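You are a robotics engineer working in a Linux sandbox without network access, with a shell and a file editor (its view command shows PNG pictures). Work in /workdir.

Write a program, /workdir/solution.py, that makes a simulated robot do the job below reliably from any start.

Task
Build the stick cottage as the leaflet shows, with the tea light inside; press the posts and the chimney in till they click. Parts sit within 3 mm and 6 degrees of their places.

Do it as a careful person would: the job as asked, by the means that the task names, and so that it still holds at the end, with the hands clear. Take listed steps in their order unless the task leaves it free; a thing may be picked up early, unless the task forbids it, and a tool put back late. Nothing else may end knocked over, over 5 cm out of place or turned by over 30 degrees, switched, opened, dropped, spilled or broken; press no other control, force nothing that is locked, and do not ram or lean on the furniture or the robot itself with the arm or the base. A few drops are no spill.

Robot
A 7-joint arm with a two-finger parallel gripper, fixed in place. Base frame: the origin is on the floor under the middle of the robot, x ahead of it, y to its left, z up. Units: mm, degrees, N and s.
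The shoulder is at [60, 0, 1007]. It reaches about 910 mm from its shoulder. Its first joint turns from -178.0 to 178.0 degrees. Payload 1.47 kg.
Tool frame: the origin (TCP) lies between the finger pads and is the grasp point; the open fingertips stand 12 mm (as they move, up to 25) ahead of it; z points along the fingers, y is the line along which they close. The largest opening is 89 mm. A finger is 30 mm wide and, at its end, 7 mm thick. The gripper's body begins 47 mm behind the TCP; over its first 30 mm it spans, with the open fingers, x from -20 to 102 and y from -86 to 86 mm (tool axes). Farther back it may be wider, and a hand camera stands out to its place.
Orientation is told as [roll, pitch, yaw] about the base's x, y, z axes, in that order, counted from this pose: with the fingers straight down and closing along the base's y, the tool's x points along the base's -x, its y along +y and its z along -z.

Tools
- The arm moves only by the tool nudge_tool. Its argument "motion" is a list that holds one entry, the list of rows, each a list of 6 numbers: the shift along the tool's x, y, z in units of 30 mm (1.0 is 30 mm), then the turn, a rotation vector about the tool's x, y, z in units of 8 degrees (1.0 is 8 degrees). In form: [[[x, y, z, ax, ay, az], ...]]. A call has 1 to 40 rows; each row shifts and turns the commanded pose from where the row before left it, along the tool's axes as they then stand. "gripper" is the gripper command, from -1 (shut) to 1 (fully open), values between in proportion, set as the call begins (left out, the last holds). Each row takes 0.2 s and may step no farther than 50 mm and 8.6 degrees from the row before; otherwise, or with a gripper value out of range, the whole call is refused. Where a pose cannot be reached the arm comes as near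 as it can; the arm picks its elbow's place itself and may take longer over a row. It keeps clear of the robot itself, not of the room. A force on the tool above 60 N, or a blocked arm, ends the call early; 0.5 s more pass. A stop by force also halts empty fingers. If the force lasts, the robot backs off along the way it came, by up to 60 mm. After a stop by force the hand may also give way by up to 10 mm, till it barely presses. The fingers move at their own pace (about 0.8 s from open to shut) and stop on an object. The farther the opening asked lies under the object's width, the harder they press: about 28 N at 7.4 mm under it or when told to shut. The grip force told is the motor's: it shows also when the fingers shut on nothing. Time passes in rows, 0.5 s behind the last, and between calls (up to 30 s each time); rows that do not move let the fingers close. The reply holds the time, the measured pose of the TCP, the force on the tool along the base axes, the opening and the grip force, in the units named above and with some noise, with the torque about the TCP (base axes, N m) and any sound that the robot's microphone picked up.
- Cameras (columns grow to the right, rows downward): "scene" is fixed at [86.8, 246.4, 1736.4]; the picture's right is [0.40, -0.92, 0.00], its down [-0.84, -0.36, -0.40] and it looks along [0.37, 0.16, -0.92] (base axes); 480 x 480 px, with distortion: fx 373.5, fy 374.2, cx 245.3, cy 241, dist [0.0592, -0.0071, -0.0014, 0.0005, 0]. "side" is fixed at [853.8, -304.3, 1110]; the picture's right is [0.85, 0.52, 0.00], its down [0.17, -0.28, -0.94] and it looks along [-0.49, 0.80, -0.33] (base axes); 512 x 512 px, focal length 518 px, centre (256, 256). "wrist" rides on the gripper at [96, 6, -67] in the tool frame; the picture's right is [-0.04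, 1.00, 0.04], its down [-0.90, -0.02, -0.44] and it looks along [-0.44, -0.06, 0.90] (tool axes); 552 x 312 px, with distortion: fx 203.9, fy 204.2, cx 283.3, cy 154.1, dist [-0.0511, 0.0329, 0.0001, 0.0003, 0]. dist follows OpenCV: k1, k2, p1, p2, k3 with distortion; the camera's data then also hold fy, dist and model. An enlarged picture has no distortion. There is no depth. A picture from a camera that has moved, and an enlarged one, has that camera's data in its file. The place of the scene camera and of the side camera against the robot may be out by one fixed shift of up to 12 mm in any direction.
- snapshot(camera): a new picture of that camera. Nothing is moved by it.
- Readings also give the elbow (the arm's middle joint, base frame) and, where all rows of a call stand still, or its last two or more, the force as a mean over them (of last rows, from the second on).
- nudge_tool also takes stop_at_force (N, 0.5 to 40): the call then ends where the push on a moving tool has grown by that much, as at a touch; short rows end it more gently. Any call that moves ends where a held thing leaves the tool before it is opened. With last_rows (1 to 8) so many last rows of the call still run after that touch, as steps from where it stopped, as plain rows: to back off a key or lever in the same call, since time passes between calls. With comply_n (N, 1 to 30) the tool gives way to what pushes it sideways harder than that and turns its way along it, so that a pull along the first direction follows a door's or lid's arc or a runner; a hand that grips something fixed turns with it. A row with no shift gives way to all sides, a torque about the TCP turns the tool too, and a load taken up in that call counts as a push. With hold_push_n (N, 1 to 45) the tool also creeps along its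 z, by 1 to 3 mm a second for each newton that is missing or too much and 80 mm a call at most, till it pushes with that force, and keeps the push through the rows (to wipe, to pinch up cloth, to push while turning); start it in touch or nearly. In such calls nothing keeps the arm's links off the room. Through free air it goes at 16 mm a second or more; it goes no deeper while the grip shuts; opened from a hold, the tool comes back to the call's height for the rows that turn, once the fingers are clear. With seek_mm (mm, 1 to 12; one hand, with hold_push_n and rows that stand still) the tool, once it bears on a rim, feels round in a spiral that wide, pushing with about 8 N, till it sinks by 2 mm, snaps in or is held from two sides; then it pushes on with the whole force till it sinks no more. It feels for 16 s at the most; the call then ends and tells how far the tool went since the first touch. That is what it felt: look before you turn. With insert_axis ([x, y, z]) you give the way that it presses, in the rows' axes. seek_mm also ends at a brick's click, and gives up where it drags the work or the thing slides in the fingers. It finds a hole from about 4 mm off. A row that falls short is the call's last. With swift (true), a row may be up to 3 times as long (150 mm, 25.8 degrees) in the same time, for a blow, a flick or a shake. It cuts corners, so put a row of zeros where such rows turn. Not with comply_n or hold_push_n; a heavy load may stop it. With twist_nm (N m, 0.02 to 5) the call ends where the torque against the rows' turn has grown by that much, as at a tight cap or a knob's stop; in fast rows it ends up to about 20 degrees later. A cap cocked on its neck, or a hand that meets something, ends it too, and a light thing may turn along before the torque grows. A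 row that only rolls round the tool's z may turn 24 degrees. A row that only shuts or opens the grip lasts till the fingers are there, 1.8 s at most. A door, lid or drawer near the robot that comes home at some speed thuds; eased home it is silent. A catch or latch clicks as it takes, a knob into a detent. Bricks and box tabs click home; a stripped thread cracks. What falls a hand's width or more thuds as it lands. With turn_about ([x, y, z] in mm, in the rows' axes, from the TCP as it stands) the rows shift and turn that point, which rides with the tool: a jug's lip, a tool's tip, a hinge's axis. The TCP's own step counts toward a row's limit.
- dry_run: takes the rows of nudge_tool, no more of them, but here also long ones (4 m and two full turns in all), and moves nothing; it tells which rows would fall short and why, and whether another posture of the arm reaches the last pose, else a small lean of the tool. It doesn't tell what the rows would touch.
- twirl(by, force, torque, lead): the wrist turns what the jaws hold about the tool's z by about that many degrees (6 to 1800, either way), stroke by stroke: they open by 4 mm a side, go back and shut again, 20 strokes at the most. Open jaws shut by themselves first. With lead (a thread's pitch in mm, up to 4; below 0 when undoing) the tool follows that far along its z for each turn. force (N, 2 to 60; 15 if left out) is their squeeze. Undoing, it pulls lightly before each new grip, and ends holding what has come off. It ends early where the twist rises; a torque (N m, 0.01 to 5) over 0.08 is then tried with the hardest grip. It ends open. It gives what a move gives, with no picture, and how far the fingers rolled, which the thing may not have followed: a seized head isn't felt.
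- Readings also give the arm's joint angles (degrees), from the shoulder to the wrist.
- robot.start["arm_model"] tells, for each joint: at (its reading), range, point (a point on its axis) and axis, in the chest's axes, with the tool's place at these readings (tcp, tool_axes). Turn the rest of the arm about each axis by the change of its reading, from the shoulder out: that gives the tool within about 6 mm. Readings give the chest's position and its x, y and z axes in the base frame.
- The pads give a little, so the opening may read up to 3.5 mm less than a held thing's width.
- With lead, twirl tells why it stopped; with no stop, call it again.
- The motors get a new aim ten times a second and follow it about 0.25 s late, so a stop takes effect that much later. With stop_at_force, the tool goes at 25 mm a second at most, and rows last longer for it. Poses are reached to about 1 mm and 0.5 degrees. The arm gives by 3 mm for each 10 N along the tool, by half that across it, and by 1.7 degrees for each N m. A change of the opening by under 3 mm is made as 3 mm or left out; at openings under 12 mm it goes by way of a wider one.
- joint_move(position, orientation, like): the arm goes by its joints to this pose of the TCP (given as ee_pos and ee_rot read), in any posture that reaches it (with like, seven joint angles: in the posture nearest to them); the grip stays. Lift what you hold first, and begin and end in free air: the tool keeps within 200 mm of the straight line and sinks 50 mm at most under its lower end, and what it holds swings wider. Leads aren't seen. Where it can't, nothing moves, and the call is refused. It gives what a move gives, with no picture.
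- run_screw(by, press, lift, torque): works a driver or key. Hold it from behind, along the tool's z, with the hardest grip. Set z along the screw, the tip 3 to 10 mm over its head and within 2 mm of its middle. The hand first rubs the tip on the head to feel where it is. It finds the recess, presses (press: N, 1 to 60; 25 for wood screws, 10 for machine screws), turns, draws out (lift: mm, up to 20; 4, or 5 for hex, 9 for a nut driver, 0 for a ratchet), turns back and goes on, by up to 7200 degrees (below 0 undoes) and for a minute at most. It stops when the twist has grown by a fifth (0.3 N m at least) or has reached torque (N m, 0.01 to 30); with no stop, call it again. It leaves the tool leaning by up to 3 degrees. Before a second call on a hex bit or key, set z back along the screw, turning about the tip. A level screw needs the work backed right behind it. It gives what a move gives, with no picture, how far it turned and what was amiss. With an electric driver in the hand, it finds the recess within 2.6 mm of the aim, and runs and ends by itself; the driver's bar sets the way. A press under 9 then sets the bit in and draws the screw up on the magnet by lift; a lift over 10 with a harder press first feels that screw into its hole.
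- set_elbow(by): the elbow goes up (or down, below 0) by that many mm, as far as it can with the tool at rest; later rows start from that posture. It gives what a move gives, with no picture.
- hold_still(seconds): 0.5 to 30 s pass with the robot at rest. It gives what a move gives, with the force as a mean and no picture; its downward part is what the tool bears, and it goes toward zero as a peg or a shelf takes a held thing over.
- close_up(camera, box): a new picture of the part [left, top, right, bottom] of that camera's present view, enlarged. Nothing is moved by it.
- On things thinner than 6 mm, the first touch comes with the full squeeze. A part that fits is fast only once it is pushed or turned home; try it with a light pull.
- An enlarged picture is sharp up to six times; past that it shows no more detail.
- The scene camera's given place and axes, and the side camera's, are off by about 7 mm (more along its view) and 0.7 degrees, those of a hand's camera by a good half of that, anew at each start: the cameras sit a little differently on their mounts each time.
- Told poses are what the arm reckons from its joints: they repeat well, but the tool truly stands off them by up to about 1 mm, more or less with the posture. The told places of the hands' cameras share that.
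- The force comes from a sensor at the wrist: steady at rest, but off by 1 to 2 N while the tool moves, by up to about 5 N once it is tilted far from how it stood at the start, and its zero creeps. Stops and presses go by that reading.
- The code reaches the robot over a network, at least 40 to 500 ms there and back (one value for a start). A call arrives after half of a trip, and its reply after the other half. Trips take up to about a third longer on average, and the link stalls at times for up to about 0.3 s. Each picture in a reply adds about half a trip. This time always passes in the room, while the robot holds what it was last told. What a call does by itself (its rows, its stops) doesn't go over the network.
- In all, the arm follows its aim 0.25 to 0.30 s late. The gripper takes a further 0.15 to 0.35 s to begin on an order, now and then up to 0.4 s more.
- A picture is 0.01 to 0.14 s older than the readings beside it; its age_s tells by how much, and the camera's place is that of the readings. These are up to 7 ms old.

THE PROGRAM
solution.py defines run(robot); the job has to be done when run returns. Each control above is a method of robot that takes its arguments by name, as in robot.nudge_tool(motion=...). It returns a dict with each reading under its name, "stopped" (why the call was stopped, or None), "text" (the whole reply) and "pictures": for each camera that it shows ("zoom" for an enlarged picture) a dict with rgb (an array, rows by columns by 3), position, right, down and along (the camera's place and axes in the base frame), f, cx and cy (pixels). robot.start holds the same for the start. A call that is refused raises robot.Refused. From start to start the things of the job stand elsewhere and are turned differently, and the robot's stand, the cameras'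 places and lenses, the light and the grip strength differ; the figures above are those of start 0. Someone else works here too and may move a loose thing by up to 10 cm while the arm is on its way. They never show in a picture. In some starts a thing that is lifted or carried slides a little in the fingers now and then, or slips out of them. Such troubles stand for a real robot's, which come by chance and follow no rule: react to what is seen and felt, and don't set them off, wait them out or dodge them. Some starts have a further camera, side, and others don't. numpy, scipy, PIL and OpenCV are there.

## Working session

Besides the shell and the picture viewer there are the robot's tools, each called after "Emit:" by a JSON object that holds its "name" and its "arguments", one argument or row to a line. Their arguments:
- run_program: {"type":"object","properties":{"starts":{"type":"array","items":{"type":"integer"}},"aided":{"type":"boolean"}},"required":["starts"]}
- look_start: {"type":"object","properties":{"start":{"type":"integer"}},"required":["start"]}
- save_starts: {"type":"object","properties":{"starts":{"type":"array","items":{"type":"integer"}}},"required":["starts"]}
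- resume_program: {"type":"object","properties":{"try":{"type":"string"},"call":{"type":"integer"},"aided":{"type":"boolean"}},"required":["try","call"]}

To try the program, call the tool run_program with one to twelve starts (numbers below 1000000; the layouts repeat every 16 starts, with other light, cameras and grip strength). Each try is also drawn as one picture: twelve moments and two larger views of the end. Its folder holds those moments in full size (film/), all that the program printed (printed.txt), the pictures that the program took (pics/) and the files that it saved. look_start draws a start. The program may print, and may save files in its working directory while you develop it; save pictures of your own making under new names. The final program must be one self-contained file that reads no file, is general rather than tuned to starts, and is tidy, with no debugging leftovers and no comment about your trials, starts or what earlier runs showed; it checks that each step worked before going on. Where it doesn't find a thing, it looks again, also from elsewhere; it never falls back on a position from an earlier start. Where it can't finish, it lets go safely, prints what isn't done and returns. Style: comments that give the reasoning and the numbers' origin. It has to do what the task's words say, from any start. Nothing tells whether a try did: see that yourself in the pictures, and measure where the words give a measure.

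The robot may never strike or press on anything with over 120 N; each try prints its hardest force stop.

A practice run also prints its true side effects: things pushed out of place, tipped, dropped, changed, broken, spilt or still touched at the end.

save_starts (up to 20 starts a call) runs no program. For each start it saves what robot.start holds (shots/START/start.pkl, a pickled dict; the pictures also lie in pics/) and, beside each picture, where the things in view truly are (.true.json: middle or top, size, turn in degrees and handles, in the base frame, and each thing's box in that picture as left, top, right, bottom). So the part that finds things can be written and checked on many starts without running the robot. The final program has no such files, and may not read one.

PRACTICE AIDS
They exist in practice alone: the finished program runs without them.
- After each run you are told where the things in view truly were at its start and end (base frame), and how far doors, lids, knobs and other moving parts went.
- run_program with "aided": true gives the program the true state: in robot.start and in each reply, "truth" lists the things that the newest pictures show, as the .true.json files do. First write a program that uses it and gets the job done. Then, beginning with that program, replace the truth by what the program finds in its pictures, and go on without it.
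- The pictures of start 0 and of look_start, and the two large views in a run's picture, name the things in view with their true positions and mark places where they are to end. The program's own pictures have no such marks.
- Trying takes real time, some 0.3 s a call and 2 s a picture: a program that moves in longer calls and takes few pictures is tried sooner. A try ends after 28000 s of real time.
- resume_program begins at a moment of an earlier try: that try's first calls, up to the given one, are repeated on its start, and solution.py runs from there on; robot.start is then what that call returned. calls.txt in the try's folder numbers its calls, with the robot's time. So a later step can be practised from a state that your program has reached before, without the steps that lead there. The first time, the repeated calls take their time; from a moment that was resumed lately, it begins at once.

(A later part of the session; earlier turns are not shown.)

```bash
cd /workdir && cat src/30_vision.py src/40_arm.py
```

```text
# ----------------------------------------------------------------------------
# Pictures, and fitting shapes to the edges in them.
# ----------------------------------------------------------------------------

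# Hue (degrees) and saturation spans of the kit's paints, generous for changes of light.
PAINTS = {"green": (85, 160, 0.25, 1.1), "teal": (168, 203, 0.35, 1.1), "pink": (310, 346, 0.35, 1.1),
          "red": (348, 373, 0.55, 1.1), "orange": (12, 35, 0.62, 1.1), "yellow": (38, 60, 0.6, 1.1),
          "wood": (24, 50, 0.22, 0.64), "brown": (10, 35, 0.42, 0.76)}


def ramp(x, zero, one):
    return np.clip((x - zero) / (one - zero), 0, 1)


def likeness(rgb, colour):
    """How much each pixel looks like that paint, from 0 to 1."""
    hue, sat, value = cv2.split(cv2.cvtColor(rgb, cv2.COLOR_RGB2HSV))
    if colour == "white":
        blue = (rgb[..., 2] - rgb[..., 0]) / (value + 1)   # 0.1 on the grey kit board
        return ramp(sat, 0.2, 0.1) * ramp(blue, 0.075, 0.045) * ramp(value, 50, 70)
    low, high, pale, deep = PAINTS[colour]
    away = np.abs(hue - (low + high) / 2)
    return (ramp(np.minimum(away, 360 - away) - (high - low) / 2, 3, -3) * ramp(value, 12, 28)
            * ramp(sat, pale - 0.05, pale + 0.05) * ramp(sat, deep + 0.05, deep - 0.05))


class View:
    """An enlarged picture (free of distortion) with its camera's place."""

    def __init__(self, picture, correction=np.eye(4), balance=1.0, hand=()):
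        rgb = np.minimum(np.asarray(picture["rgb"]) * balance, 255 * np.min(balance))   # burnt-out white stays white
        self.image = cv2.GaussianBlur(np.uint16(rgb * 64), (0, 0), 0.7)   # in 64ths: half the memory of floats
        axes = np.array([picture["right"], picture["down"], picture["along"]], float).T
        self.told = pose(picture["position"], Rotation.from_matrix(axes).as_matrix())
        self.camera = self.told @ correction
        self.f = picture["f"]
        self.centre = np.array([picture["cx"], picture["cy"]]) - 0.5   # told from the first pixel's corner
        self.size = np.array(self.image.shape[1::-1])
        self.hand = list(hand)   # (shape, pose) of what rides on the arm and may hide things

    @property
    def eye(self):
        return self.camera[:3, 3]

    @property
    def matrix(self):
        return np.c_[self.f * EX, self.f * EY, [*self.centre, 1]] @ inv(self.camera)[:3]

    def project(self, points):
        local = (points - self.eye) @ self.camera[:3, :3]
        return self.f * local[..., :2] / np.maximum(local[..., 2:], 1) + self.centre

    def rays(self, pixels):
        flat = (np.atleast_2d(pixels) - self.centre) / self.f
        return unit(np.c_[flat, np.ones(len(flat))] @ self.camera[:3, :3].T)

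    def on_level(self, pixels, z):
        rays = self.rays(pixels)
        return self.eye + rays * (z - self.eye[2]) / np.minimum(rays[:, 2:], -1e-3)

    def holds(self, pixels, margin=0):
        return np.all((pixels >= margin) & (pixels <= self.size - 1 - margin), axis=-1)

    def grain(self, point):
        """The size of a pixel at that point, in mm."""
        return norm(point - self.eye) / self.f

    def silhouette(self, solids):
        image = np.zeros(self.image.shape[:2], np.uint8)
        for corners in solids:
            if np.min((corners - self.eye) @ self.camera[:3, 2]) > 5:
                cv2.fillConvexPoly(image, cv2.convexHull(self.project(corners).round().astype(np.int32)), 1)
        return image > 0

    def rgb(self, pixels=None):
        """The colours at a 2-D array of pixel positions, or all over."""
        return np.float32(self.image if pixels is None else sample(self.image, pixels)) / 64


def sample(image, pixels):
    """Interpolated values at a 2-D array of pixel positions."""
    pieces = np.array_split(np.float32(pixels), len(pixels) // 30000 + 1)   # remap takes 32767 rows at most
    return np.concatenate([cv2.remap(image, p, None, cv2.INTER_LINEAR, borderMode=cv2.BORDER_REPLICATE) for p in pieces])


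def first_hits(things, eye, points):
    """Along the sight lines to the points: distance, colour and index of the first thing met."""
    rays = unit(points - eye)
    nearest, colour, which = np.full(len(rays), np.inf), np.full(len(rays), "", "U8"), np.full(len(rays), -1)
    for i, (shape, T) in enumerate(things):
        near = np.flatnonzero(norm(np.cross(rays, apply(T, shape.middle) - eye), axis=1) <= shape.radius)
        if len(near):
            t, c = shape.cast(apply(inv(T), eye), rays[near] @ T[:3, :3])
            won = t < nearest[near]
            nearest[near[won]], colour[near[won]], which[near[won]] = t[won], c[won], i
    return nearest, colour, which


@dataclass
class Outline:
    """Points on a shape's edges that show in a view."""
    points: np.ndarray    # in the shape's frame
    normals: np.ndarray   # in the picture, pointing off the material
    colours: np.ndarray
    rims: np.ndarray


def outline(view, shape, T, others=(), spacing=5):
    """Where the shape should show against another colour, and its holes' rims."""
    a, b, n1, n2, colours, rims = shape.edges
    eye = apply(inv(T), view.eye)
    facing1, facing2 = (np.sum(n * unit(eye - a), axis=1) for n in (n1, n2))
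    shown = np.flatnonzero(np.where(rims, facing1 > 0.25, facing1 * facing2 < 0))
    lengths = np.minimum(norm(view.project(apply(T, a[shown])) - view.project(apply(T, b[shown])), axis=1), 2000)
    ends = np.cumsum(lengths)
    marks = np.arange(spacing / 2, ends[-1], spacing)
    k = np.searchsorted(ends, marks)
    e = shown[k]
    local = b[e] + (a[e] - b[e]) * ((ends[k] - marks) / lengths[k])[:, None]
    inside = view.holds(view.project(apply(T, local)), 3)
    local, e = local[inside], e[inside]
    out = unit(np.cross(b[e] - a[e], local - eye))
    out *= np.sign(np.sum(out * np.where(rims[e, None], n2[e], n1[e] + n2[e]), axis=1))[:, None]
    points, out = apply(T, local), out @ T[:3, :3].T
    distance = norm(points - view.eye, axis=1)
    aside = out * (1.5 * distance / view.f)[:, None]   # a pixel and a half
    things = [(shape, T), *others, *view.hand]
    _, within, owner = first_hits(things, view.eye, points - aside / 2)
    reach, beyond, _ = first_hits(things, view.eye, points + aside)
    clear = first_hits(things, view.eye, points + aside / 30)[0] > distance - 0.5
    keep = clear & (owner == 0) & (within == colours[e]) & (rims[e] | (beyond != colours[e])) & (reach > distance - 6)
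    normals = unit((out @ view.camera[:3, :3])[:, :2])
    return Outline(local[keep], normals[keep], colours[e][keep], rims[e][keep])


def find_edges(view, line, T, reach):
    """For each outline point the likeliest edge within reach (pixels) across it, and how good it is."""
    start = view.project(apply(T, line.points))
    steps = np.arange(-np.ceil(reach) - 2, np.ceil(reach) + 2.1, 0.5)
    probes = start[:, None] + steps[:, None] * line.normals[:, None]
    rgb = view.rgb(probes)
    change = np.gradient(rgb, 0.5, axis=1)
    slope = np.where(line.rims[:, None], np.maximum(-change[..., 1], 0) * 1.5, norm(change, axis=2))
    like = np.zeros(slope.shape)
    for colour in set(line.colours):
        rows = line.colours == colour
        like[rows] = likeness(rgb[rows], colour)
    mid, before, after = slope[:, 4:-4], slope[:, 3:-5], slope[:, 5:-3]
    contrast = mid / (rgb[:, 4:-4].max(2) + 30)
    # The paint has to show just inside the edge and, except at a rim, to end there.
    paint = np.maximum(like[:, :-8], like[:, 2:-6]) * (1 - np.where(line.rims, 0, 0.75)[:, None] * like[:, 8:])
    quality = ((mid >= before) & (mid > after)) * ramp(contrast, 0.015, 0.07) * (0.1 + 0.9 * paint)
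    best = (quality * (1 + contrast) * (1 - 0.5 * (steps[4:-4] / np.ceil(reach)) ** 2)).argmax(1)
    rows = np.arange(len(best))
    m, lo, hi = mid[rows, best], before[rows, best], after[rows, best]
    along = steps[4:-4][best] + np.clip(0.25 * (hi - lo) / np.maximum(2 * m - lo - hi, 1e-6), -0.25, 0.25)
    return start + along[:, None] * line.normals, quality[rows, best]


def belied(view, shape, T, others):
    """Whether the view should show the shape at that pose and doesn't."""
    line = outline(view, shape, T, others)
    if len(line.points) < 20:
        return False
    quality = find_edges(view, line, T, max(2.5, 1 / view.grain(apply(T, shape.middle))))[1]
    note('   shown', float(np.mean(quality > 0.3)))  #DBG
    return np.mean(quality > 0.3) < 0.3


def fit(shape, T, views, others=(), slack=(5, 5, 5, 5, 5, 5), reaches=(4, 2, 1, 0.6), axes=np.eye(3)):
    """Move the shape until its outline lies on the edges in all views.

    slack is how far, along and about the given axes, the pose may be expected to lie from the first
    guess, and reaches are the search distances in mm, round by round. Gives
    the pose and the share of the outline that has a fitting edge within 0.4 mm or a pixel."""
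    prior = T
    springs = np.kron(np.eye(2), axes) / slack
    stiffness = springs @ springs.T
    share = 0.0
    for reach in reaches:
        seen = []
        for view in views:
            grain = view.grain(apply(T, shape.middle))
            line = outline(view, shape, T, others, spacing=max(3, shape.radius / grain / 35))
            if len(line.points) > 5:
                seen.append((view, line, grain, *find_edges(view, line, T, max(2.5, reach / grain))))
        if not seen:
            return T, 0.0
        for softness in (0.6, 0.4, 0.25, 0.25):
            normal, push = stiffness.copy(), -stiffness @ offset(prior, T)
            good = total = 0
            for view, line, grain, found, quality in seen:
                points = apply(T, line.points)
                pixels = view.project(points)
                miss = np.sum((found - pixels) * line.normals, axis=1) * grain
                depth = (points - view.eye) @ view.camera[:3, 2]
                pull = np.c_[line.normals * view.f, -np.sum(line.normals * (pixels - view.centre), axis=1)]
                pull = pull * (grain / depth)[:, None] @ view.camera[:3, :3].T
                J = np.c_[pull, np.radians(np.cross(points - T[:3, 3], pull))]
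                # Neighbouring points err alike, so each counts as if it were good to 0.7 mm only.
                weight = quality / (1 + (miss / max(softness * reach, 0.5 * grain)) ** 2) ** 2 / 0.7 ** 2
                normal += J.T @ (J * weight[:, None])
                push += J.T @ (weight * miss)
                good += np.sum(np.minimum(2 * quality, 1) * (np.abs(miss) < max(0.4, grain)))
                total += len(miss)
            T, share = nudged(T, np.linalg.solve(normal, push)), good / (total + 15)
    return T, share


def slide_on_pads(view, shape, tool, in_hand, others):
    """The shift and turn in the plane of the pads (tool frame) that best explains where a held part shows.

    The camera lies in that plane, so only the short edges that cross it tell anything, and they leave a slide
    along the line of sight open. All slides are tried, and of those that fit about as well the least is taken."""
    line = outline(view, shape, tool @ in_hand, others, spacing=1.5)
    points = apply(in_hand, line.points)
    way = unit(view.project(apply(tool, points + EX)) - view.project(apply(tool, points)))
    telling = np.flatnonzero(np.abs(np.sum(way * line.normals, axis=1)) > 0.6)
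    telling = telling[~line.rims[telling]][::len(telling) // 120 + 1]
    steps = np.arange(-9, 9.1, 0.5)
    shifts = np.array([(x, 0, z) for x in steps for z in steps])
    on_pads, best, highest = shift(0, 0, 16), np.eye(4), -np.inf
    for by in (0, *np.outer((1, -1), (0.7, 1.4, 2.1, 3, 4, 5, 6, 8, 10, 13)).ravel()):
        turned, evidence = on_pads @ turn(0, by, 0) @ inv(on_pads), np.zeros(len(shifts))
        for colour in set(line.colours[telling]):
            rows = telling[line.colours[telling] == colour]
            pixels = cv2.perspectiveTransform(apply(turned, points[rows]) + shifts[:, None], view.matrix @ tool)
            deep, within, inner, outer, beyond = (view.rgb(pixels + k * line.normals[rows]) for k in (-13, -4, -2, 2, 4))
            contrast = norm(inner - outer, axis=2) / (norm(inner + outer, axis=2) / 2 + 30)
            # A face that gleams looks grey; then the paint has to show farther in.
            gleam = ramp(within.min(2) / (within.max(2) + 1), 0.6, 0.75) * likeness(deep, colour)
            paint = np.maximum(likeness(within, colour), 0.85 * gleam) * (1 - 0.75 * likeness(beyond, colour))
            evidence += np.sum(contrast / (contrast + 0.08) * (0.25 + 0.75 * paint), axis=1) / (len(telling) + 5)
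        merit = evidence - 0.02 * norm(shifts, axis=1) - 0.05 * abs(by) ** 0.7
        if merit.max() > highest:
            best, highest = pose(shifts[merit.argmax()]) @ turned, merit.max()
    note('   evidence', float(highest))  #DBG
    return best


# ----------------------------------------------------------------------------
# The arm: its kinematics, and the robot's controls in terms of poses.
# ----------------------------------------------------------------------------

HAND_DOWN = np.diag([-1.0, 1, -1])   # the tool's axes at zero roll, pitch and yaw
FULL_OPENING = 89.0
ROW_UNITS = np.array([30, 30, 30, 8, 8, 8.0])
MOST_ROWS = 40
ARM_LENGTH = 642.0   # from the shoulder to the wrist's pivot, with the elbow 4 degrees from where the arm gives up


class Mishap(Exception):
    """Something went otherwise than planned; the step in hand has to be thought over."""


class NoWay(Mishap):
    """The arm can't get where it should without touching something."""


class Hopeless(Exception):
    """Trying again won't help."""


def hand_facing(azimuth):
    """The tool's axes with the fingers straight down and the camera's side toward that azimuth."""
    return turn(0, 0, azimuth + 180)[:3, :3] @ HAND_DOWN


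def line_to(start, goal, step=35.0, angle_step=7.0):
    """Poses along the straight way, one for each row."""
    whole = offset(start, goal)
    n = int(max(norm(whole[:3]) / step, norm(whole[3:]) / angle_step)) + 1
    return [nudged(start, whole * (i + 1) / n) for i in range(n)]


class Arm:
    def __init__(self, robot):
        self.robot = robot
        start, model = robot.start, robot.start["arm_model"]
        self.chest = pose(start["chest position"], np.array(start["chest axes"]).T)
        self.zero, self.pivots, self.hinges = (np.array(model[k], float) for k in ("at", "point", "axis"))
        self.zero_tool = pose(model["tcp"], np.array(model["tool_axes"]).T)
        self.shoulder = apply(self.chest, self.pivots[0])
        self.limits = np.array(model["range"], float) + (8, -8)   # room for corrections
        self.limits[3, 0] = 35   # the elbow is straight at 23 degrees, and the arm gives up some 11 before
        self.clicked = False   # set by any click that the microphone picks up
        self.held, self.in_hand = None, None   # the part in the fingers and its pose in the tool frame
        self.read(start)
        self.aim = self.tool   # the commanded pose, from which rows are counted
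        self.free_force = self.force   # the last reading with the hand touching nothing
        self.lens = start["pictures"]["wrist"]
        self.mount = inv(self.tool) @ View(self.lens).told
        self.correction = np.eye(4)   # from the wrist camera's told place to its true one
        self.balance = np.ones(3)     # gains that take out its colour cast

    def read(self, reply):
        self.tool = pose(reply["ee_pos"], Rotation.from_euler("xyz", reply["ee_rot"], True).as_matrix() @ HAND_DOWN)
        self.joints = np.array(reply["joint angles"], float)
        self.force = np.array(reply.get("mean force", reply["wrist_force"]), float)
        self.opening = float(reply["width"])
        self.stopped = reply["stopped"]
        self.listen(reply)
        note_reply(self, reply)  #DBG

    def listen(self, reply):
        self.clicked |= any(sound in str(reply.get("heard")) for sound in ("snap", "click"))

    def chain(self, joints):
        """The tool's pose, and each joint's place and axis, at these joint angles."""
        T, places, axes = self.chest, [], []
        for pivot, hinge, by in zip(self.pivots, self.hinges, np.radians(joints - self.zero)):
            places.append(T[:3, :3] @ pivot + T[:3, 3])
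            axes.append(T[:3, :3] @ hinge)
            R = cv2.Rodrigues(hinge * by)[0]
            T = T @ pose(pivot - R @ pivot, R)
        return T @ self.zero_tool, np.array(places), np.array(axes)

    def wrist(self, T):
        """From the shoulder to the point on the tool's axis that lies 76 mm beside the wrist's pivot."""
        return T[..., :3, 3] - 247 * T[..., :3, 2] - self.shoulder

    def stretch(self, T):
        """The least distance from the shoulder to the wrist's pivot."""
        wrist, axis = self.wrist(T), T[..., :3, 2]
        return np.hypot(np.sum(wrist * axis, axis=-1), norm(np.cross(wrist, axis), axis=-1) - 76)

    def reaches(self, T):
        return (norm(self.wrist(T), axis=-1) > 260) & (self.stretch(T) < ARM_LENGTH + 4)

    def eased(self, T, in_hand):
        """The pose, leant toward the shoulder by as little as brings it within reach. The foot of the part
        in the hand, or else the fingertips, stay in place."""
        centre = apply(T, (0, 0, 25) if in_hand is None else in_hand[:3, 3])
        for _ in range(8):
            if (excess := self.stretch(T) - ARM_LENGTH) < 0.1:
                break
            lever = self.shoulder + self.wrist(T) - centre
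            lean = unit(np.cross(lever, self.shoulder - centre)) * min(np.degrees(excess / norm(lever)), 3)
            T = pose(centre) @ turn(*lean) @ pose(-centre) @ T
        return T

    def posture(self, T):
        """Joint angles with the elbow up that give this pose, or None."""
        for forearm_roll in (0, 80, -80) if self.reaches(T) else ():
            q = np.array([heading(self.wrist(T)), 20, 0, 90, forearm_roll, 60, 0.0])
            q[6] = heading((inv(self.chain(q)[0]) @ T)[:3, 0])
            for _ in range(35):
                now, places, axes = self.chain(q)
                miss = offset(now, T)
                if norm(miss[:3]) < 0.3 and norm(miss[3:]) < 0.1:
                    q[[4, 6]] = (q[[4, 6]] + 180) % 360 - 180
                    if np.all((q >= self.limits[:, 0]) & (q <= self.limits[:, 1])) and abs(q[4]) < 135:
                        return q
                    break
                # A degree of turn counts as 4 mm. The upper arm's roll stays at zero: that is elbow up.
                J = np.c_[np.radians(np.cross(axes, now[:3, 3] - places)), 4 * axes].T * (np.arange(7) != 2)
                step = J.T @ np.linalg.solve(J @ J.T + 0.02 * np.eye(6), miss * (1, 1, 1, 4, 4, 4))
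                q += step * min(1, 25 / np.abs(step).max())
                q[3] = max(q[3], 30)
        return None

    def rows(self, poses):
        rows, last = [], self.aim
        for T in poses:
            step = inv(last) @ T
            rows.append((np.r_[step[:3, 3], rotvec(step)] / ROW_UNITS).tolist())
            last = T
        return rows

    def dry_run(self, poses):
        sparse = [self.eased(T, self.in_hand) for T in poses[::-1][::len(poses) // MOST_ROWS + 1][::-1]]
        text = self.robot.dry_run(motion=[self.rows(sparse)])["text"]
        note('   dry:', text[:200]) if 'short' in text else None  #DBG
        return text

    def can_follow(self, poses):
        return "would fall short: row" not in self.dry_run(poses)

    def can_assume(self, T):
        """Whether some posture gives this pose without the arm meeting the robot's body."""
        verdict = self.dry_run([T])
        return "would fall short: row" not in verdict or "another posture" in verdict

    def follow(self, poses, rest=1, opening=None, touch=None, loaded=False):
        """Run through the poses. Gives True if a touch of that many newtons, as asked for, ended the move."""
        extra = {} if opening is None else {"gripper": float(np.clip(2 * opening / FULL_OPENING - 1, -1, 1))}
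        if touch is not None:
            extra["stop_at_force"] = float(touch)
        poses = [self.eased(T, self.in_hand) for T in poses + poses[-1:] * rest]
        for first in range(0, len(poses), MOST_ROWS):
            batch = poses[first:first + MOST_ROWS]
            self.read(self.robot.nudge_tool(motion=[self.rows(batch)], **extra))
            # Counting the next rows from the measured pose makes up for this move's small miss.
            # Under load the arm stands off its aim by design, and that must not be made up for.
            self.aim = batch[-1] if loaded and not self.stopped else self.tool
            if touch is not None and "as much as was asked" in (self.stopped or ""):
                return True
            distance, turned = gap(batch[-1], self.tool)
            if self.stopped or not loaded and (distance > 7 or turned > 3):
                raise Mishap(self.stopped or "the arm fell short of its aim")
        return False

    def move(self, goal, step=35.0, **how):
        return self.follow(line_to(self.aim, goal, step), **how)

    def poise(self, goal):
        """Come to rest at a pose near by in free air, to some tenths of a millimetre."""
        goal = self.eased(goal, self.in_hand)
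        for _ in range(3):
            self.move(goal, step=8, rest=2)
            distance, turned = gap(goal, self.tool)
            if distance < 0.6 and turned < 0.4:
                break
        self.free_force = self.force

    def set_opening(self, opening):
        # The fingers begin up to 0.75 s late and take 0.8 s for the whole way; a call lasts 0.5 s past its rows.
        self.follow([self.aim], rest=2 + int(abs(opening - self.opening) / 20), opening=opening)

    def push(self, limit, lowest):
        """From a light touch, push straight down in small steps until a click, that force or that height
        of the TCP; then ease off. Gives True if the force was reached."""
        start, zero, drift = self.tool, self.free_force, np.zeros(3)
        outward = unit((start[:3, 3] - self.shoulder) * (1, 1, 0))
        for _ in range(25):
            force = self.force - zero
            if force[2] > limit or self.clicked or self.tool[2, 3] < lowest:
                break
            # The arm gives by 1 mm for 1.8 N, and as it bends the hand tips and wanders outward by a quarter
            # of that, which drags the kit along. So lean against that, and follow what sideways force is left.
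            aside = np.clip(force, -8, 8) * (1, 1, 0)
            drift += 0.03 * aside
            down = np.clip((limit + 1 - force[2]) / 1.8, 1, 3.5 if force[2] > 2 else 2)
            step = drift + 0.15 * aside - down * (UP + 0.2 * outward * (force[2] > 2))
            self.follow([nudged(self.aim, np.r_[step, offset(self.tool, start)[3:]])], rest=2, loaded=True)
        reached = self.force[2] - zero[2] > limit
        self.move(self.tool, step=8)
        return reached

    def raise_elbow(self):
        """The elbow drifts sideways from move to move, and all plans take it to be up."""
        if abs(self.joints[2]) > 20:
            self.read(self.robot.set_elbow(by=400))
            self.aim = self.tool

    def swing(self, goal, posture):
        """Go by the joints, in free air."""
        angles = Rotation.from_matrix(goal[:3, :3] @ HAND_DOWN).as_euler("xyz", True)
        try:
            self.read(self.robot.joint_move(position=goal[:3, 3].tolist(), orientation=angles.tolist(),
                                            like=posture.tolist()))
        except self.robot.Refused as refusal:
            raise NoWay(str(refusal)) from refusal
        self.aim = self.tool
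        if self.stopped:
            raise Mishap(self.stopped)

    def enlarge(self, low=(0, 0), high=(1, 1)):
        """A new wrist picture of the part between these shares of the whole view's width and height."""
        size = np.tile(self.lens["rgb"].shape[1::-1], 2)
        reply = self.robot.close_up(camera="wrist", box=[int(round(v)) for v in np.r_[low, high] * size])
        self.listen(reply)
        note_picture(self, reply)  #DBG
        fingers = [(finger_shape(round(self.opening)), self.tool)]
        return View(reply["pictures"]["zoom"], self.correction, self.balance, fingers)

    def look(self, points, margin=8.0):
        """A wrist picture enlarged on these points, with a margin in mm."""
        size = np.array(self.lens["rgb"].shape[1::-1], float)
        local = apply(inv(self.tool @ self.mount @ self.correction), points)
        flat = np.clip(local[:, :2] / np.maximum(local[:, 2:], 20), -1.5, 1.5)
        r2 = np.sum(flat ** 2, axis=1, keepdims=True)
        k1, k2 = self.lens.get("dist", (0, 0))[:2]
        pixels = self.lens["f"] * flat * (1 + k1 * r2 + k2 * r2 ** 2) + (self.lens["cx"], self.lens["cy"])
        pad = margin * self.lens["f"] / max(local[:, 2].mean(), 50)
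        low, high = np.clip((pixels.min(0) - pad) / size, 0, 1), np.clip((pixels.max(0) + pad) / size, 0, 1)
        half = max(*(high - low), 1 / 6) / 2   # sharp up to six times
        middle = np.clip((low + high) / 2, half, 1 - half)
        return self.enlarge(middle - half, middle + half)

    def tiles(self):
        """Most of the view as four enlarged pictures: in the plain one thin parts lose their colour."""
        return [self.enlarge((x, y), (x + 0.43, y + 0.43)) for x in (0.08, 0.49) for y in (0, 0.4)]
```

```bash
cd /workdir && cat src/50_scene.py src/60_setup.py
```

```text
# ----------------------------------------------------------------------------
# What stands where, and how the hand gets about without touching it.
# ----------------------------------------------------------------------------


@dataclass(eq=False)
class Part:
    name: str
    shape: Shape
    kind: Kind = None
    pose: np.ndarray = None   # None while it isn't known where the part is
    seated: bool = False
    last_seen: np.ndarray = None

    def lose(self):
        self.last_seen, self.pose = self.pose, None

    @property
    def middle(self):
        return apply(self.pose, self.shape.middle)

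    @property
    def corners(self):
        return apply(self.pose, self.shape.hull)


class Scene:
    def __init__(self, base_pose, scale):
        self.scale = scale
        self.base = Part("baseboard", baseboard_shape(scale), pose=base_pose, seated=True)
        self.kit = base_pose @ shift(0, -20 * scale, -16 * scale)   # stops hold the baseboard there
        self.holders = Part("holders", holders_shape(scale), pose=self.kit)
        self.levels = base_pose[2, 3] - scale * np.array([25, 16, 0])   # table, kit board, baseboard
        # In the order in which they are best looked for: large and plainly coloured ones first.
        stock = [(1, "roof", roof_shape(scale), ROOF)]
        stock += [(count, name, panel_shape(colour, scale), panel_kind(colour)) for count, name, colour in
                  ((1, "plain wall", "pink"), (2, "window panel", "teal"), (1, "door panel", "yellow"))]
        stock += [(1, "chimney", chimney_shape(scale), CHIMNEY), (1, "tea light", light_shape(scale), LIGHT),
                  (4, "post", post_shape(scale), POST), (2, "fence", fence_shape(scale), FENCE)]
        self.parts = [Part(*rest) for count, *rest in stock for _ in range(count)]
        # The leaflet leans back behind the kit board; this sheet lies before it wherever it stands there.
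        x, z = (a.ravel() for a in np.meshgrid(np.arange(-320, 321, 10), np.arange(0, 291, 10)))
        leaflet = np.c_[x, 185 + 0.45 * z, z]
        # A wall stands at the table's left end, 650 from the kit's middle.
        y, z = (a.ravel() for a in np.meshgrid(np.arange(-400, 401, 25), np.arange(0, 601, 25)))
        self.bounds = apply(self.kit, np.vstack([leaflet, np.c_[0 * y - 630, y, z]]))

    def floor(self, points, spread=0.0):
        """The height of the table, kit board or baseboard under each point."""
        height = np.full(len(points), self.levels[0])
        for T, half, level in ((self.kit, (440, 160), self.levels[1]), (self.base.pose, (95, 110), self.levels[2])):
            height[np.all(np.abs(apply(inv(T), points)[:, :2]) < self.scale * np.array(half) + spread, axis=1)] = level
        return height

    def in_work_area(self, points, margin=0.0):
        """Whether the points lie over the table about the kit, between its front edge and the leaflet."""
        x, y = apply(inv(self.kit), points)[:, :2].T
        return (np.abs(x) < 590 + margin) & (y > -205 - margin) & (y < np.where(np.abs(x) < 330, 168, 270) + margin)

    def holder_poses(self, part):
        return [self.kit @ pose(T[:3, 3] * self.scale, T[:3, :3]) for T in part.kind.holders]

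    def in_holder(self, part, T):
        return any(norm((T - H)[:3, 3]) < 6 and min(gap(T @ spin, H)[1] for spin in part.kind.spins) < 8
                   for H in self.holder_poses(part))

    def things(self, *without):
        """(shape, pose) of all that is known, as it may hide things in a picture."""
        return [(p.shape, p.pose) for p in (self.base, self.holders, *self.parts)
                if p.pose is not None and p not in without]

    def obstacles(self, *without):
        return np.vstack([self.bounds] + [apply(T, shape.skin) for shape, T in self.things(self.base, *without)])

    def ceiling(self, *without):
        """The height that no loose part exceeds, wherever someone may have put it since it was seen."""
        loose = [p for p in self.parts if not p.seated and p not in without]
        return self.levels[1] + max((np.ptp(p.shape.corners[:, 2]) for p in loose), default=0)

    def floor_room(self, tool, opening):
        """How far the hand stays over the floor."""
        points = apply(tool, hand_boxes(round(opening))[2])
        return np.min(points[:, 2] - self.floor(points, spread=2.0))


def room(points, tool, opening, enough=15.0):
    """The distance between the hand and the nearest of the points, up to enough."""
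    middles, halves, edges = hand_boxes(round(opening))
    points = points[points[:, 2] > (edges @ tool[2, :3]).min() + tool[2, 3] - enough]
    local = between((points - tool[:3, 3]) @ tool[:3, :3], (middles - halves).min(0) - enough, (middles + halves).max(0) + enough)
    if not len(local):
        return enough
    outside = np.maximum(np.abs(local[:, None] - middles) - halves, 0)
    return min(enough, np.sqrt(np.einsum("ijk,ijk->ij", outside, outside).min()))


class Pilot:
    """Takes the hand, and what it holds, from place to place."""

    def __init__(self, arm, scene):
        self.arm, self.scene = arm, scene

    def crossing(self, start, goal, q_start, q_goal):
        """A straight way on which the hand turns as the joints would turn it, so that the wrist
        goes round on the side where it has room. It starts and ends gently."""
        shares = np.linspace(0, 1, 13)
        turns = [self.arm.chain(q_start + (q_goal - q_start) * share)[0] for share in shares]
        miss = offset(turns[0], start)[3:], offset(turns[-1], goal)[3:]
        marks = [pose(start[:3, 3] + (goal - start)[:3, 3] * share,
                      (turn(*(miss[0] * (1 - share) + miss[1] * share)) @ T)[:3, :3]) for share, T in zip(shares, turns)]
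        rows = np.cumsum([0] + [max(d / 40, a / 7.5, 1e-3) for d, a in map(gap, marks, marks[1:])])
        n = int(rows[-1]) + 2
        paces = np.r_[0.5, np.ones(n - 2), 0.5]
        at = np.interp(np.cumsum(paces) / paces.sum() * rows[-1], rows, np.arange(13))
        return [nudged(marks[i], offset(marks[i], marks[i + 1]) * (a - i)) for a in at for i in [min(int(a), 11)]]

    def routes(self, goal, opening):
        """Ways (up, across, down) that pass 12 mm clear of everything, from the lowest on.
        Carrying low keeps a fall short, should the part slip out."""
        arm, scene, start, held = self.arm, self.scene, self.arm.aim, self.arm.held
        points = scene.obstacles(held)
        tree = cKDTree(points) if held else None
        distance, turned = gap(start, raised(goal, start[2, 3] - goal[2, 3]))
        ceiling = scene.ceiling(held) + 4 if distance > 25 or turned > 15 else -np.inf

        def clear(T, margin):
            T = arm.eased(T, arm.in_hand)
            hand = apply(T, hand_boxes(round(opening))[2])
            if hand[:, 2].min() < ceiling or scene.floor_room(T, opening) < margin or room(points, T, opening) < margin:
                return False
            if not held:
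                return True
            skin = apply(T @ arm.in_hand, held.shape.skin[::3])
            return (np.min(skin[:, 2] - np.maximum(scene.floor(skin, spread=margin) + 0.6 * margin, ceiling)) > 0
                    and tree.query(skin, distance_upper_bound=margin)[0].min() > 0.8 * margin)

        def column_clear(T, top):
            return all(room(points, raised(T, h), opening) > 1.5 for h in np.arange(12, top - T[2, 3], 12))

        level = max(start[2, 3], goal[2, 3])
        highest = max(level, scene.levels[0] + 380)
        while level <= highest:
            a, b = raised(start, level - start[2, 3]), raised(goal, level - goal[2, 3])
            level += 15
            if not (clear(a, 10) and clear(b, 10)) or (q := arm.posture(arm.eased(b, arm.in_hand))) is None:
                continue
            across = self.crossing(a, b, arm.joints, q)
            dense = [T for p, q in zip([a] + across, across) for T in line_to(p, q, 12, 4)]
            if all(clear(T, 12) for T in dense[:-1]) and column_clear(start, a[2, 3]) and column_clear(goal, b[2, 3]):
                yield line_to(start, a) + across + line_to(b, goal, 30)
                level += 60

    def try_to_go(self, goal, opening=None, onward=()):
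        """Take a clear way that the arm can follow, and go on from through the onward poses, if there is one."""
        arm = self.arm
        arm.raise_elbow()
        for way in self.routes(goal, max(arm.opening, opening or 0)):
            if arm.can_follow(way + list(onward)):
                arm.follow(way, opening=opening)
                return True
        note('   no route')  #DBG
        return False

    def go(self, goal, opening=None, onward=()):
        """Move to a pose in free air; the fingers take the opening on the way."""
        if not self.try_to_go(goal, opening, onward):
            self.go_round(goal)
            if not self.try_to_go(goal, opening, onward):
                raise NoWay("there is no clear way for the arm")

    def go_round(self, goal):
        """Take up the goal's posture by the joints, high over the kit and at an easy reach."""
        arm = self.arm

        def aloft(T):
            for reach in (450, 550, 380, 620):
                spot = arm.shoulder + reach * unit(arm.wrist(T) * (1, 1, 0)) + 247 * T[:3, 2]
                high = pose((*spot[:2], self.scene.levels[0] + 340), T[:3, :3])
                if (q := arm.posture(high)) is not None:
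                    return high, q
            raise NoWay("there is no clear way for the arm")

        if arm.aim[2, 3] < self.scene.levels[0] + 320 and not self.try_to_go(aloft(arm.aim)[0]):
            raise NoWay("there is no clear way up for the arm")
        arm.swing(*aloft(goal))

    def viewpoints(self, target, azimuth, elevation, distance, centred, facing):
        """Clear poses that put the camera about there with the target in view, beside the fingers; best first."""
        arm, points = self.arm, self.scene.obstacles()
        # Slopes of the sight line in the tool's axes: the picture's middle lies at 0.49 toward the fingers.
        low, high = ((-0.55, -0.12), (-0.35, 0.12)) if centred else ((-0.62, -0.36), (-0.2, 0.36))
        for aside, higher, farther in ((0, 0, 1), (20, 5, 1), (-20, 5, 1), (0, 10, 1.25), (45, 8, 1.1), (-45, 8, 1.1),
                                       (0, 20, 1.5), (90, 10, 1.3), (-90, 10, 1.3), (180, 0, 1.4)):
            sight = -(turn(0, 0, azimuth + aside) @ turn(0, -elevation - higher, 0))[:3, 0]
            options = []
            for side in np.arange(0, 360, 45) + azimuth + aside if facing is None else [facing]:
                R = hand_facing(side)
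                local = sight @ R
                wanted = R @ unit([*np.clip(local[:2] / local[2], low, high), 1])
                lean = angle(wanted, sight)
                R = turn(*(unit(np.cross(wanted, sight)) * lean))[:3, :3] @ R
                T = pose(target - sight * distance * farther - R @ arm.mount[:3, 3], R)
                if self.scene.floor_room(T, FULL_OPENING) > 20 and room(points, T, FULL_OPENING, 20) >= 20:
                    if (q := arm.posture(T)) is not None and q[3] > 46:
                        options.append((np.abs(q - arm.joints).max() + 3 * lean, T))
            yield from (T for _, T in sorted(options, key=lambda option: option[0])[:2])

    def view_from(self, target, azimuth, elevation, distance, centred=False, facing=None):
        """Bring the camera to look at the target from about that side. Gives False if the arm can't."""
        for T in self.viewpoints(target, azimuth, elevation, distance, centred, facing):
            with suppress(Mishap):
                if abs(self.arm.joints[2]) > 80:   # the shoulder has turned over, which raising the elbow can't undo
                    self.go_round(T)
                if self.try_to_go(T, FULL_OPENING):
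                    return True
        return False

    def look_round(self, centre, distance):
        """Wide views of a place from four sides, beginning on the side where the camera is."""
        views = []
        for aside in np.array([65, 150, -150, -65]) * (1 if self.arm.joints[6] < 0 else -1):
            if self.view_from(centre, self.outward(centre) + aside, 54, distance, centred=True):
                views += self.arm.tiles()
        return views

    def outward(self, point):
        """The azimuth from the robot to that point."""
        return heading(point - self.arm.shoulder)


# ----------------------------------------------------------------------------
# Finding the baseboard, and setting the wrist camera right on it.
# ----------------------------------------------------------------------------

USUAL_SCALE = 0.955   # a first guess only: kits differ by a few percent


def largest_patch(view, colour):
    contours = cv2.findContours(np.uint8(likeness(view.rgb(), colour) > 0.5), cv2.RETR_EXTERNAL, cv2.CHAIN_APPROX_NONE)[0]
    return max(contours, key=cv2.contourArea)[:, 0].astype(float) if contours else None


def spot_baseboard(view, shape):
    """The baseboard's pose from one view that shows all of it, or None."""
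    patch = largest_patch(view, "green")
    if patch is None or len(patch) < 100:
        return None
    # Laid on any level plane the patch is a rectangle; its size there tells how far down the true plane is.
    level = view.on_level(patch, view.eye[2] - 300)
    middle, sides, yaw = cv2.minAreaRect(level[:, :2].astype(np.float32))
    stretch = np.sum((shape.high - shape.low)[:2]) / max(sum(sides), 1)
    middle = view.eye + (np.array([*middle, view.eye[2] - 300]) - view.eye) * stretch
    fits = [fit(shape, pose(middle) @ turn(0, 0, yaw + quarter), [view], slack=(10, 10, 20, 1, 1, 5),
                reaches=(8, 4, 2, 1)) for quarter in (0, 90, 180, 270)]
    T, share = max(fits, key=lambda f: f[1])
    return T if share > 0.65 else None


def find_baseboard(arm):
    """Look down from high up: first toward the green that the scene camera shows, then all round."""
    size = arm.robot.start["pictures"]["scene"]["rgb"].shape
    overview = View(arm.robot.close_up(camera="scene", box=[0, 0, size[1], size[0]])["pictures"]["zoom"])
    patch = largest_patch(overview, "green")
    pixel = overview.size / 2 if patch is None else patch.mean(0)
    toward = heading(overview.on_level(pixel, arm.shoulder[2] - 260)[0] - arm.shoulder)   # at about a table's height
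    shape = baseboard_shape(USUAL_SCALE)
    for aside, reach in itertools.product((0, -35, 35, -70, 70), (440, 330)):
        azimuth = toward + aside
        place = arm.shoulder + turn(0, 0, azimuth)[:3, 0] * reach + 120 * UP
        T = pose(place, hand_facing(azimuth)) @ turn(0, 20, 0)   # tipped so that the camera looks down
        if (q := arm.posture(T)) is None:
            continue
        try:
            arm.swing(T, q)
        except NoWay:
            continue
        view = arm.enlarge()
        if (found := spot_baseboard(view, shape)) is not None:
            scene = Scene(pose(found[:3, 3]) @ turn(0, 0, heading(found[:3, 0])), USUAL_SCALE)
            arm.balance = colour_balance(view, scene)
            return scene
    raise Mishap("the baseboard is nowhere to be seen")


def colour_balance(view, scene):
    """Gains that give the kit board beside the baseboard its own bluish grey, as it shows next to white."""
    spots = [(x, y, 0) for x in range(-135, 136, 9) for y in range(-153, 154, 9) if abs(x) > 108 or y < -105]
    pixels = view.project(apply(scene.kit, np.array(spots) * scene.scale))
    colours = view.rgb(pixels[view.holds(pixels)][None])[0]
    return np.array([0.935, 1, 1.04]) / np.median(colours / np.maximum(colours[:, 1:2], 1), axis=0)


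def feel_lawn(pilot):
    """The baseboard's height, by a light touch with the shut fingertips where a picture shows bare lawn."""
    arm, scene = pilot.arm, pilot.scene
    view = arm.look(scene.base.corners)
    spots = apply(scene.base.pose, np.array([(0, 75, 0), (55, 28, 0), (-55, 28, 0)]) * scene.scale)
    bare = likeness(view.rgb(view.project(spots[:, None] + lathe((7, 0), (14, 0), (21, 0)))), "green").mean(1)
    spot = spots[bare.argmax()]
    T = pose(spot + fingertip(0) * UP, hand_facing(pilot.outward(spot)))
    pilot.go(raised(T, 130), opening=0)
    arm.move(raised(T, 10))
    if not arm.move(raised(T, -8), step=2, touch=3):
        raise Mishap("the baseboard isn't felt where it is seen")
    height = arm.tool[2, 3] - fingertip(0)
    arm.move(raised(T, 130))
    return height


def calibrate(arm, guess):
    """The wrist camera's told place is some 4 mm out, and the sockets allow little more than 1. Views of
    the baseboard from all round and one touch give its true place, the baseboard's pose and the kit's scale."""
    pilot, shape, rough = Pilot(arm, guess), guess.base.shape, guess.base.pose
    outward, matches = pilot.outward(rough[:3, 3]), []
    # Turning the hand shows where the camera sits on it; shifting it unturned, sideways and up, shows the scale.
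    # The distances keep the fingertips over the tallest parts, which aren't located yet.
    for facing, aside, elevation, distance in (
            (0, 180, 80, 430), (-110, 180, 70, 430), (-110, 180, 55, 300), (-110, -50, 50, 310), (0, -90, 50, 310),
            (0, 180, 58, 300), (0, 0, 65, 260), (0, 90, 50, 310), (110, 50, 50, 310), (110, 180, 55, 300),
            (110, 180, 70, 430)):
        if not pilot.view_from(rough[:3, 3], outward + aside, elevation, distance, facing=outward + facing):
            continue
        view = arm.look(guess.base.corners, 18)
        T = spot_baseboard(view, shape)
        if T is not None:
            line = outline(view, shape, T, spacing=4)
            found, quality = find_edges(view, line, T, 2)
            matches.append((view, line, found, quality * view.grain(T[:3, 3])))
    if len(matches) < 5:
        raise Mishap("the baseboard shows too badly to measure it")
    # Unknowns, with how far each may be expected off: the baseboard's pose, the camera's, the scale,
    # and for each view what the arm's reckoning of its own pose is out by.
    spread = np.r_[30, 30, 30, 0.01, 0.01, 5, 4, 4, 4, 0.5, 0.5, 0.5, 0.05, ([0.4] * 3 + [0.06] * 3) * len(matches)]

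    def misses(x, height):
        T, correction, rows = nudged(rough, x[:6]), nudged(np.eye(4), x[6:12]), []
        for (view, line, found, weight), error in zip(matches, x[13:].reshape(-1, 6)):
            view.camera = nudged(view.told, error) @ correction
            points = apply(T if height is None else raised(T, height - T[2, 3]), line.points * (1 + x[12]))
            rows.append(np.sum((view.project(points) - found) * line.normals, axis=1) * weight)
        return np.r_[np.arcsinh(np.concatenate(rows) / 0.5), x / spread]   # false edges count for less

    def solve(x, height=None):
        x = least_squares(misses, x, x_scale=spread, args=(height,), ftol=1e-5).x
        if height is not None:
            x[2] = height - rough[2, 3]
        note('calibration', x[:13], 'scale', str(USUAL_SCALE * (1 + x[12]))[:6], 'mad', 0.3 * np.median(np.abs(misses(x, height))))  #DBG
        arm.correction = nudged(np.eye(4), x[6:12])
        return x, Scene(nudged(rough, x[:6]), USUAL_SCALE * (1 + x[12]))

    x, seen = solve(np.zeros(len(spread)))
    return solve(x, feel_lawn(Pilot(arm, seen)))[1]
```

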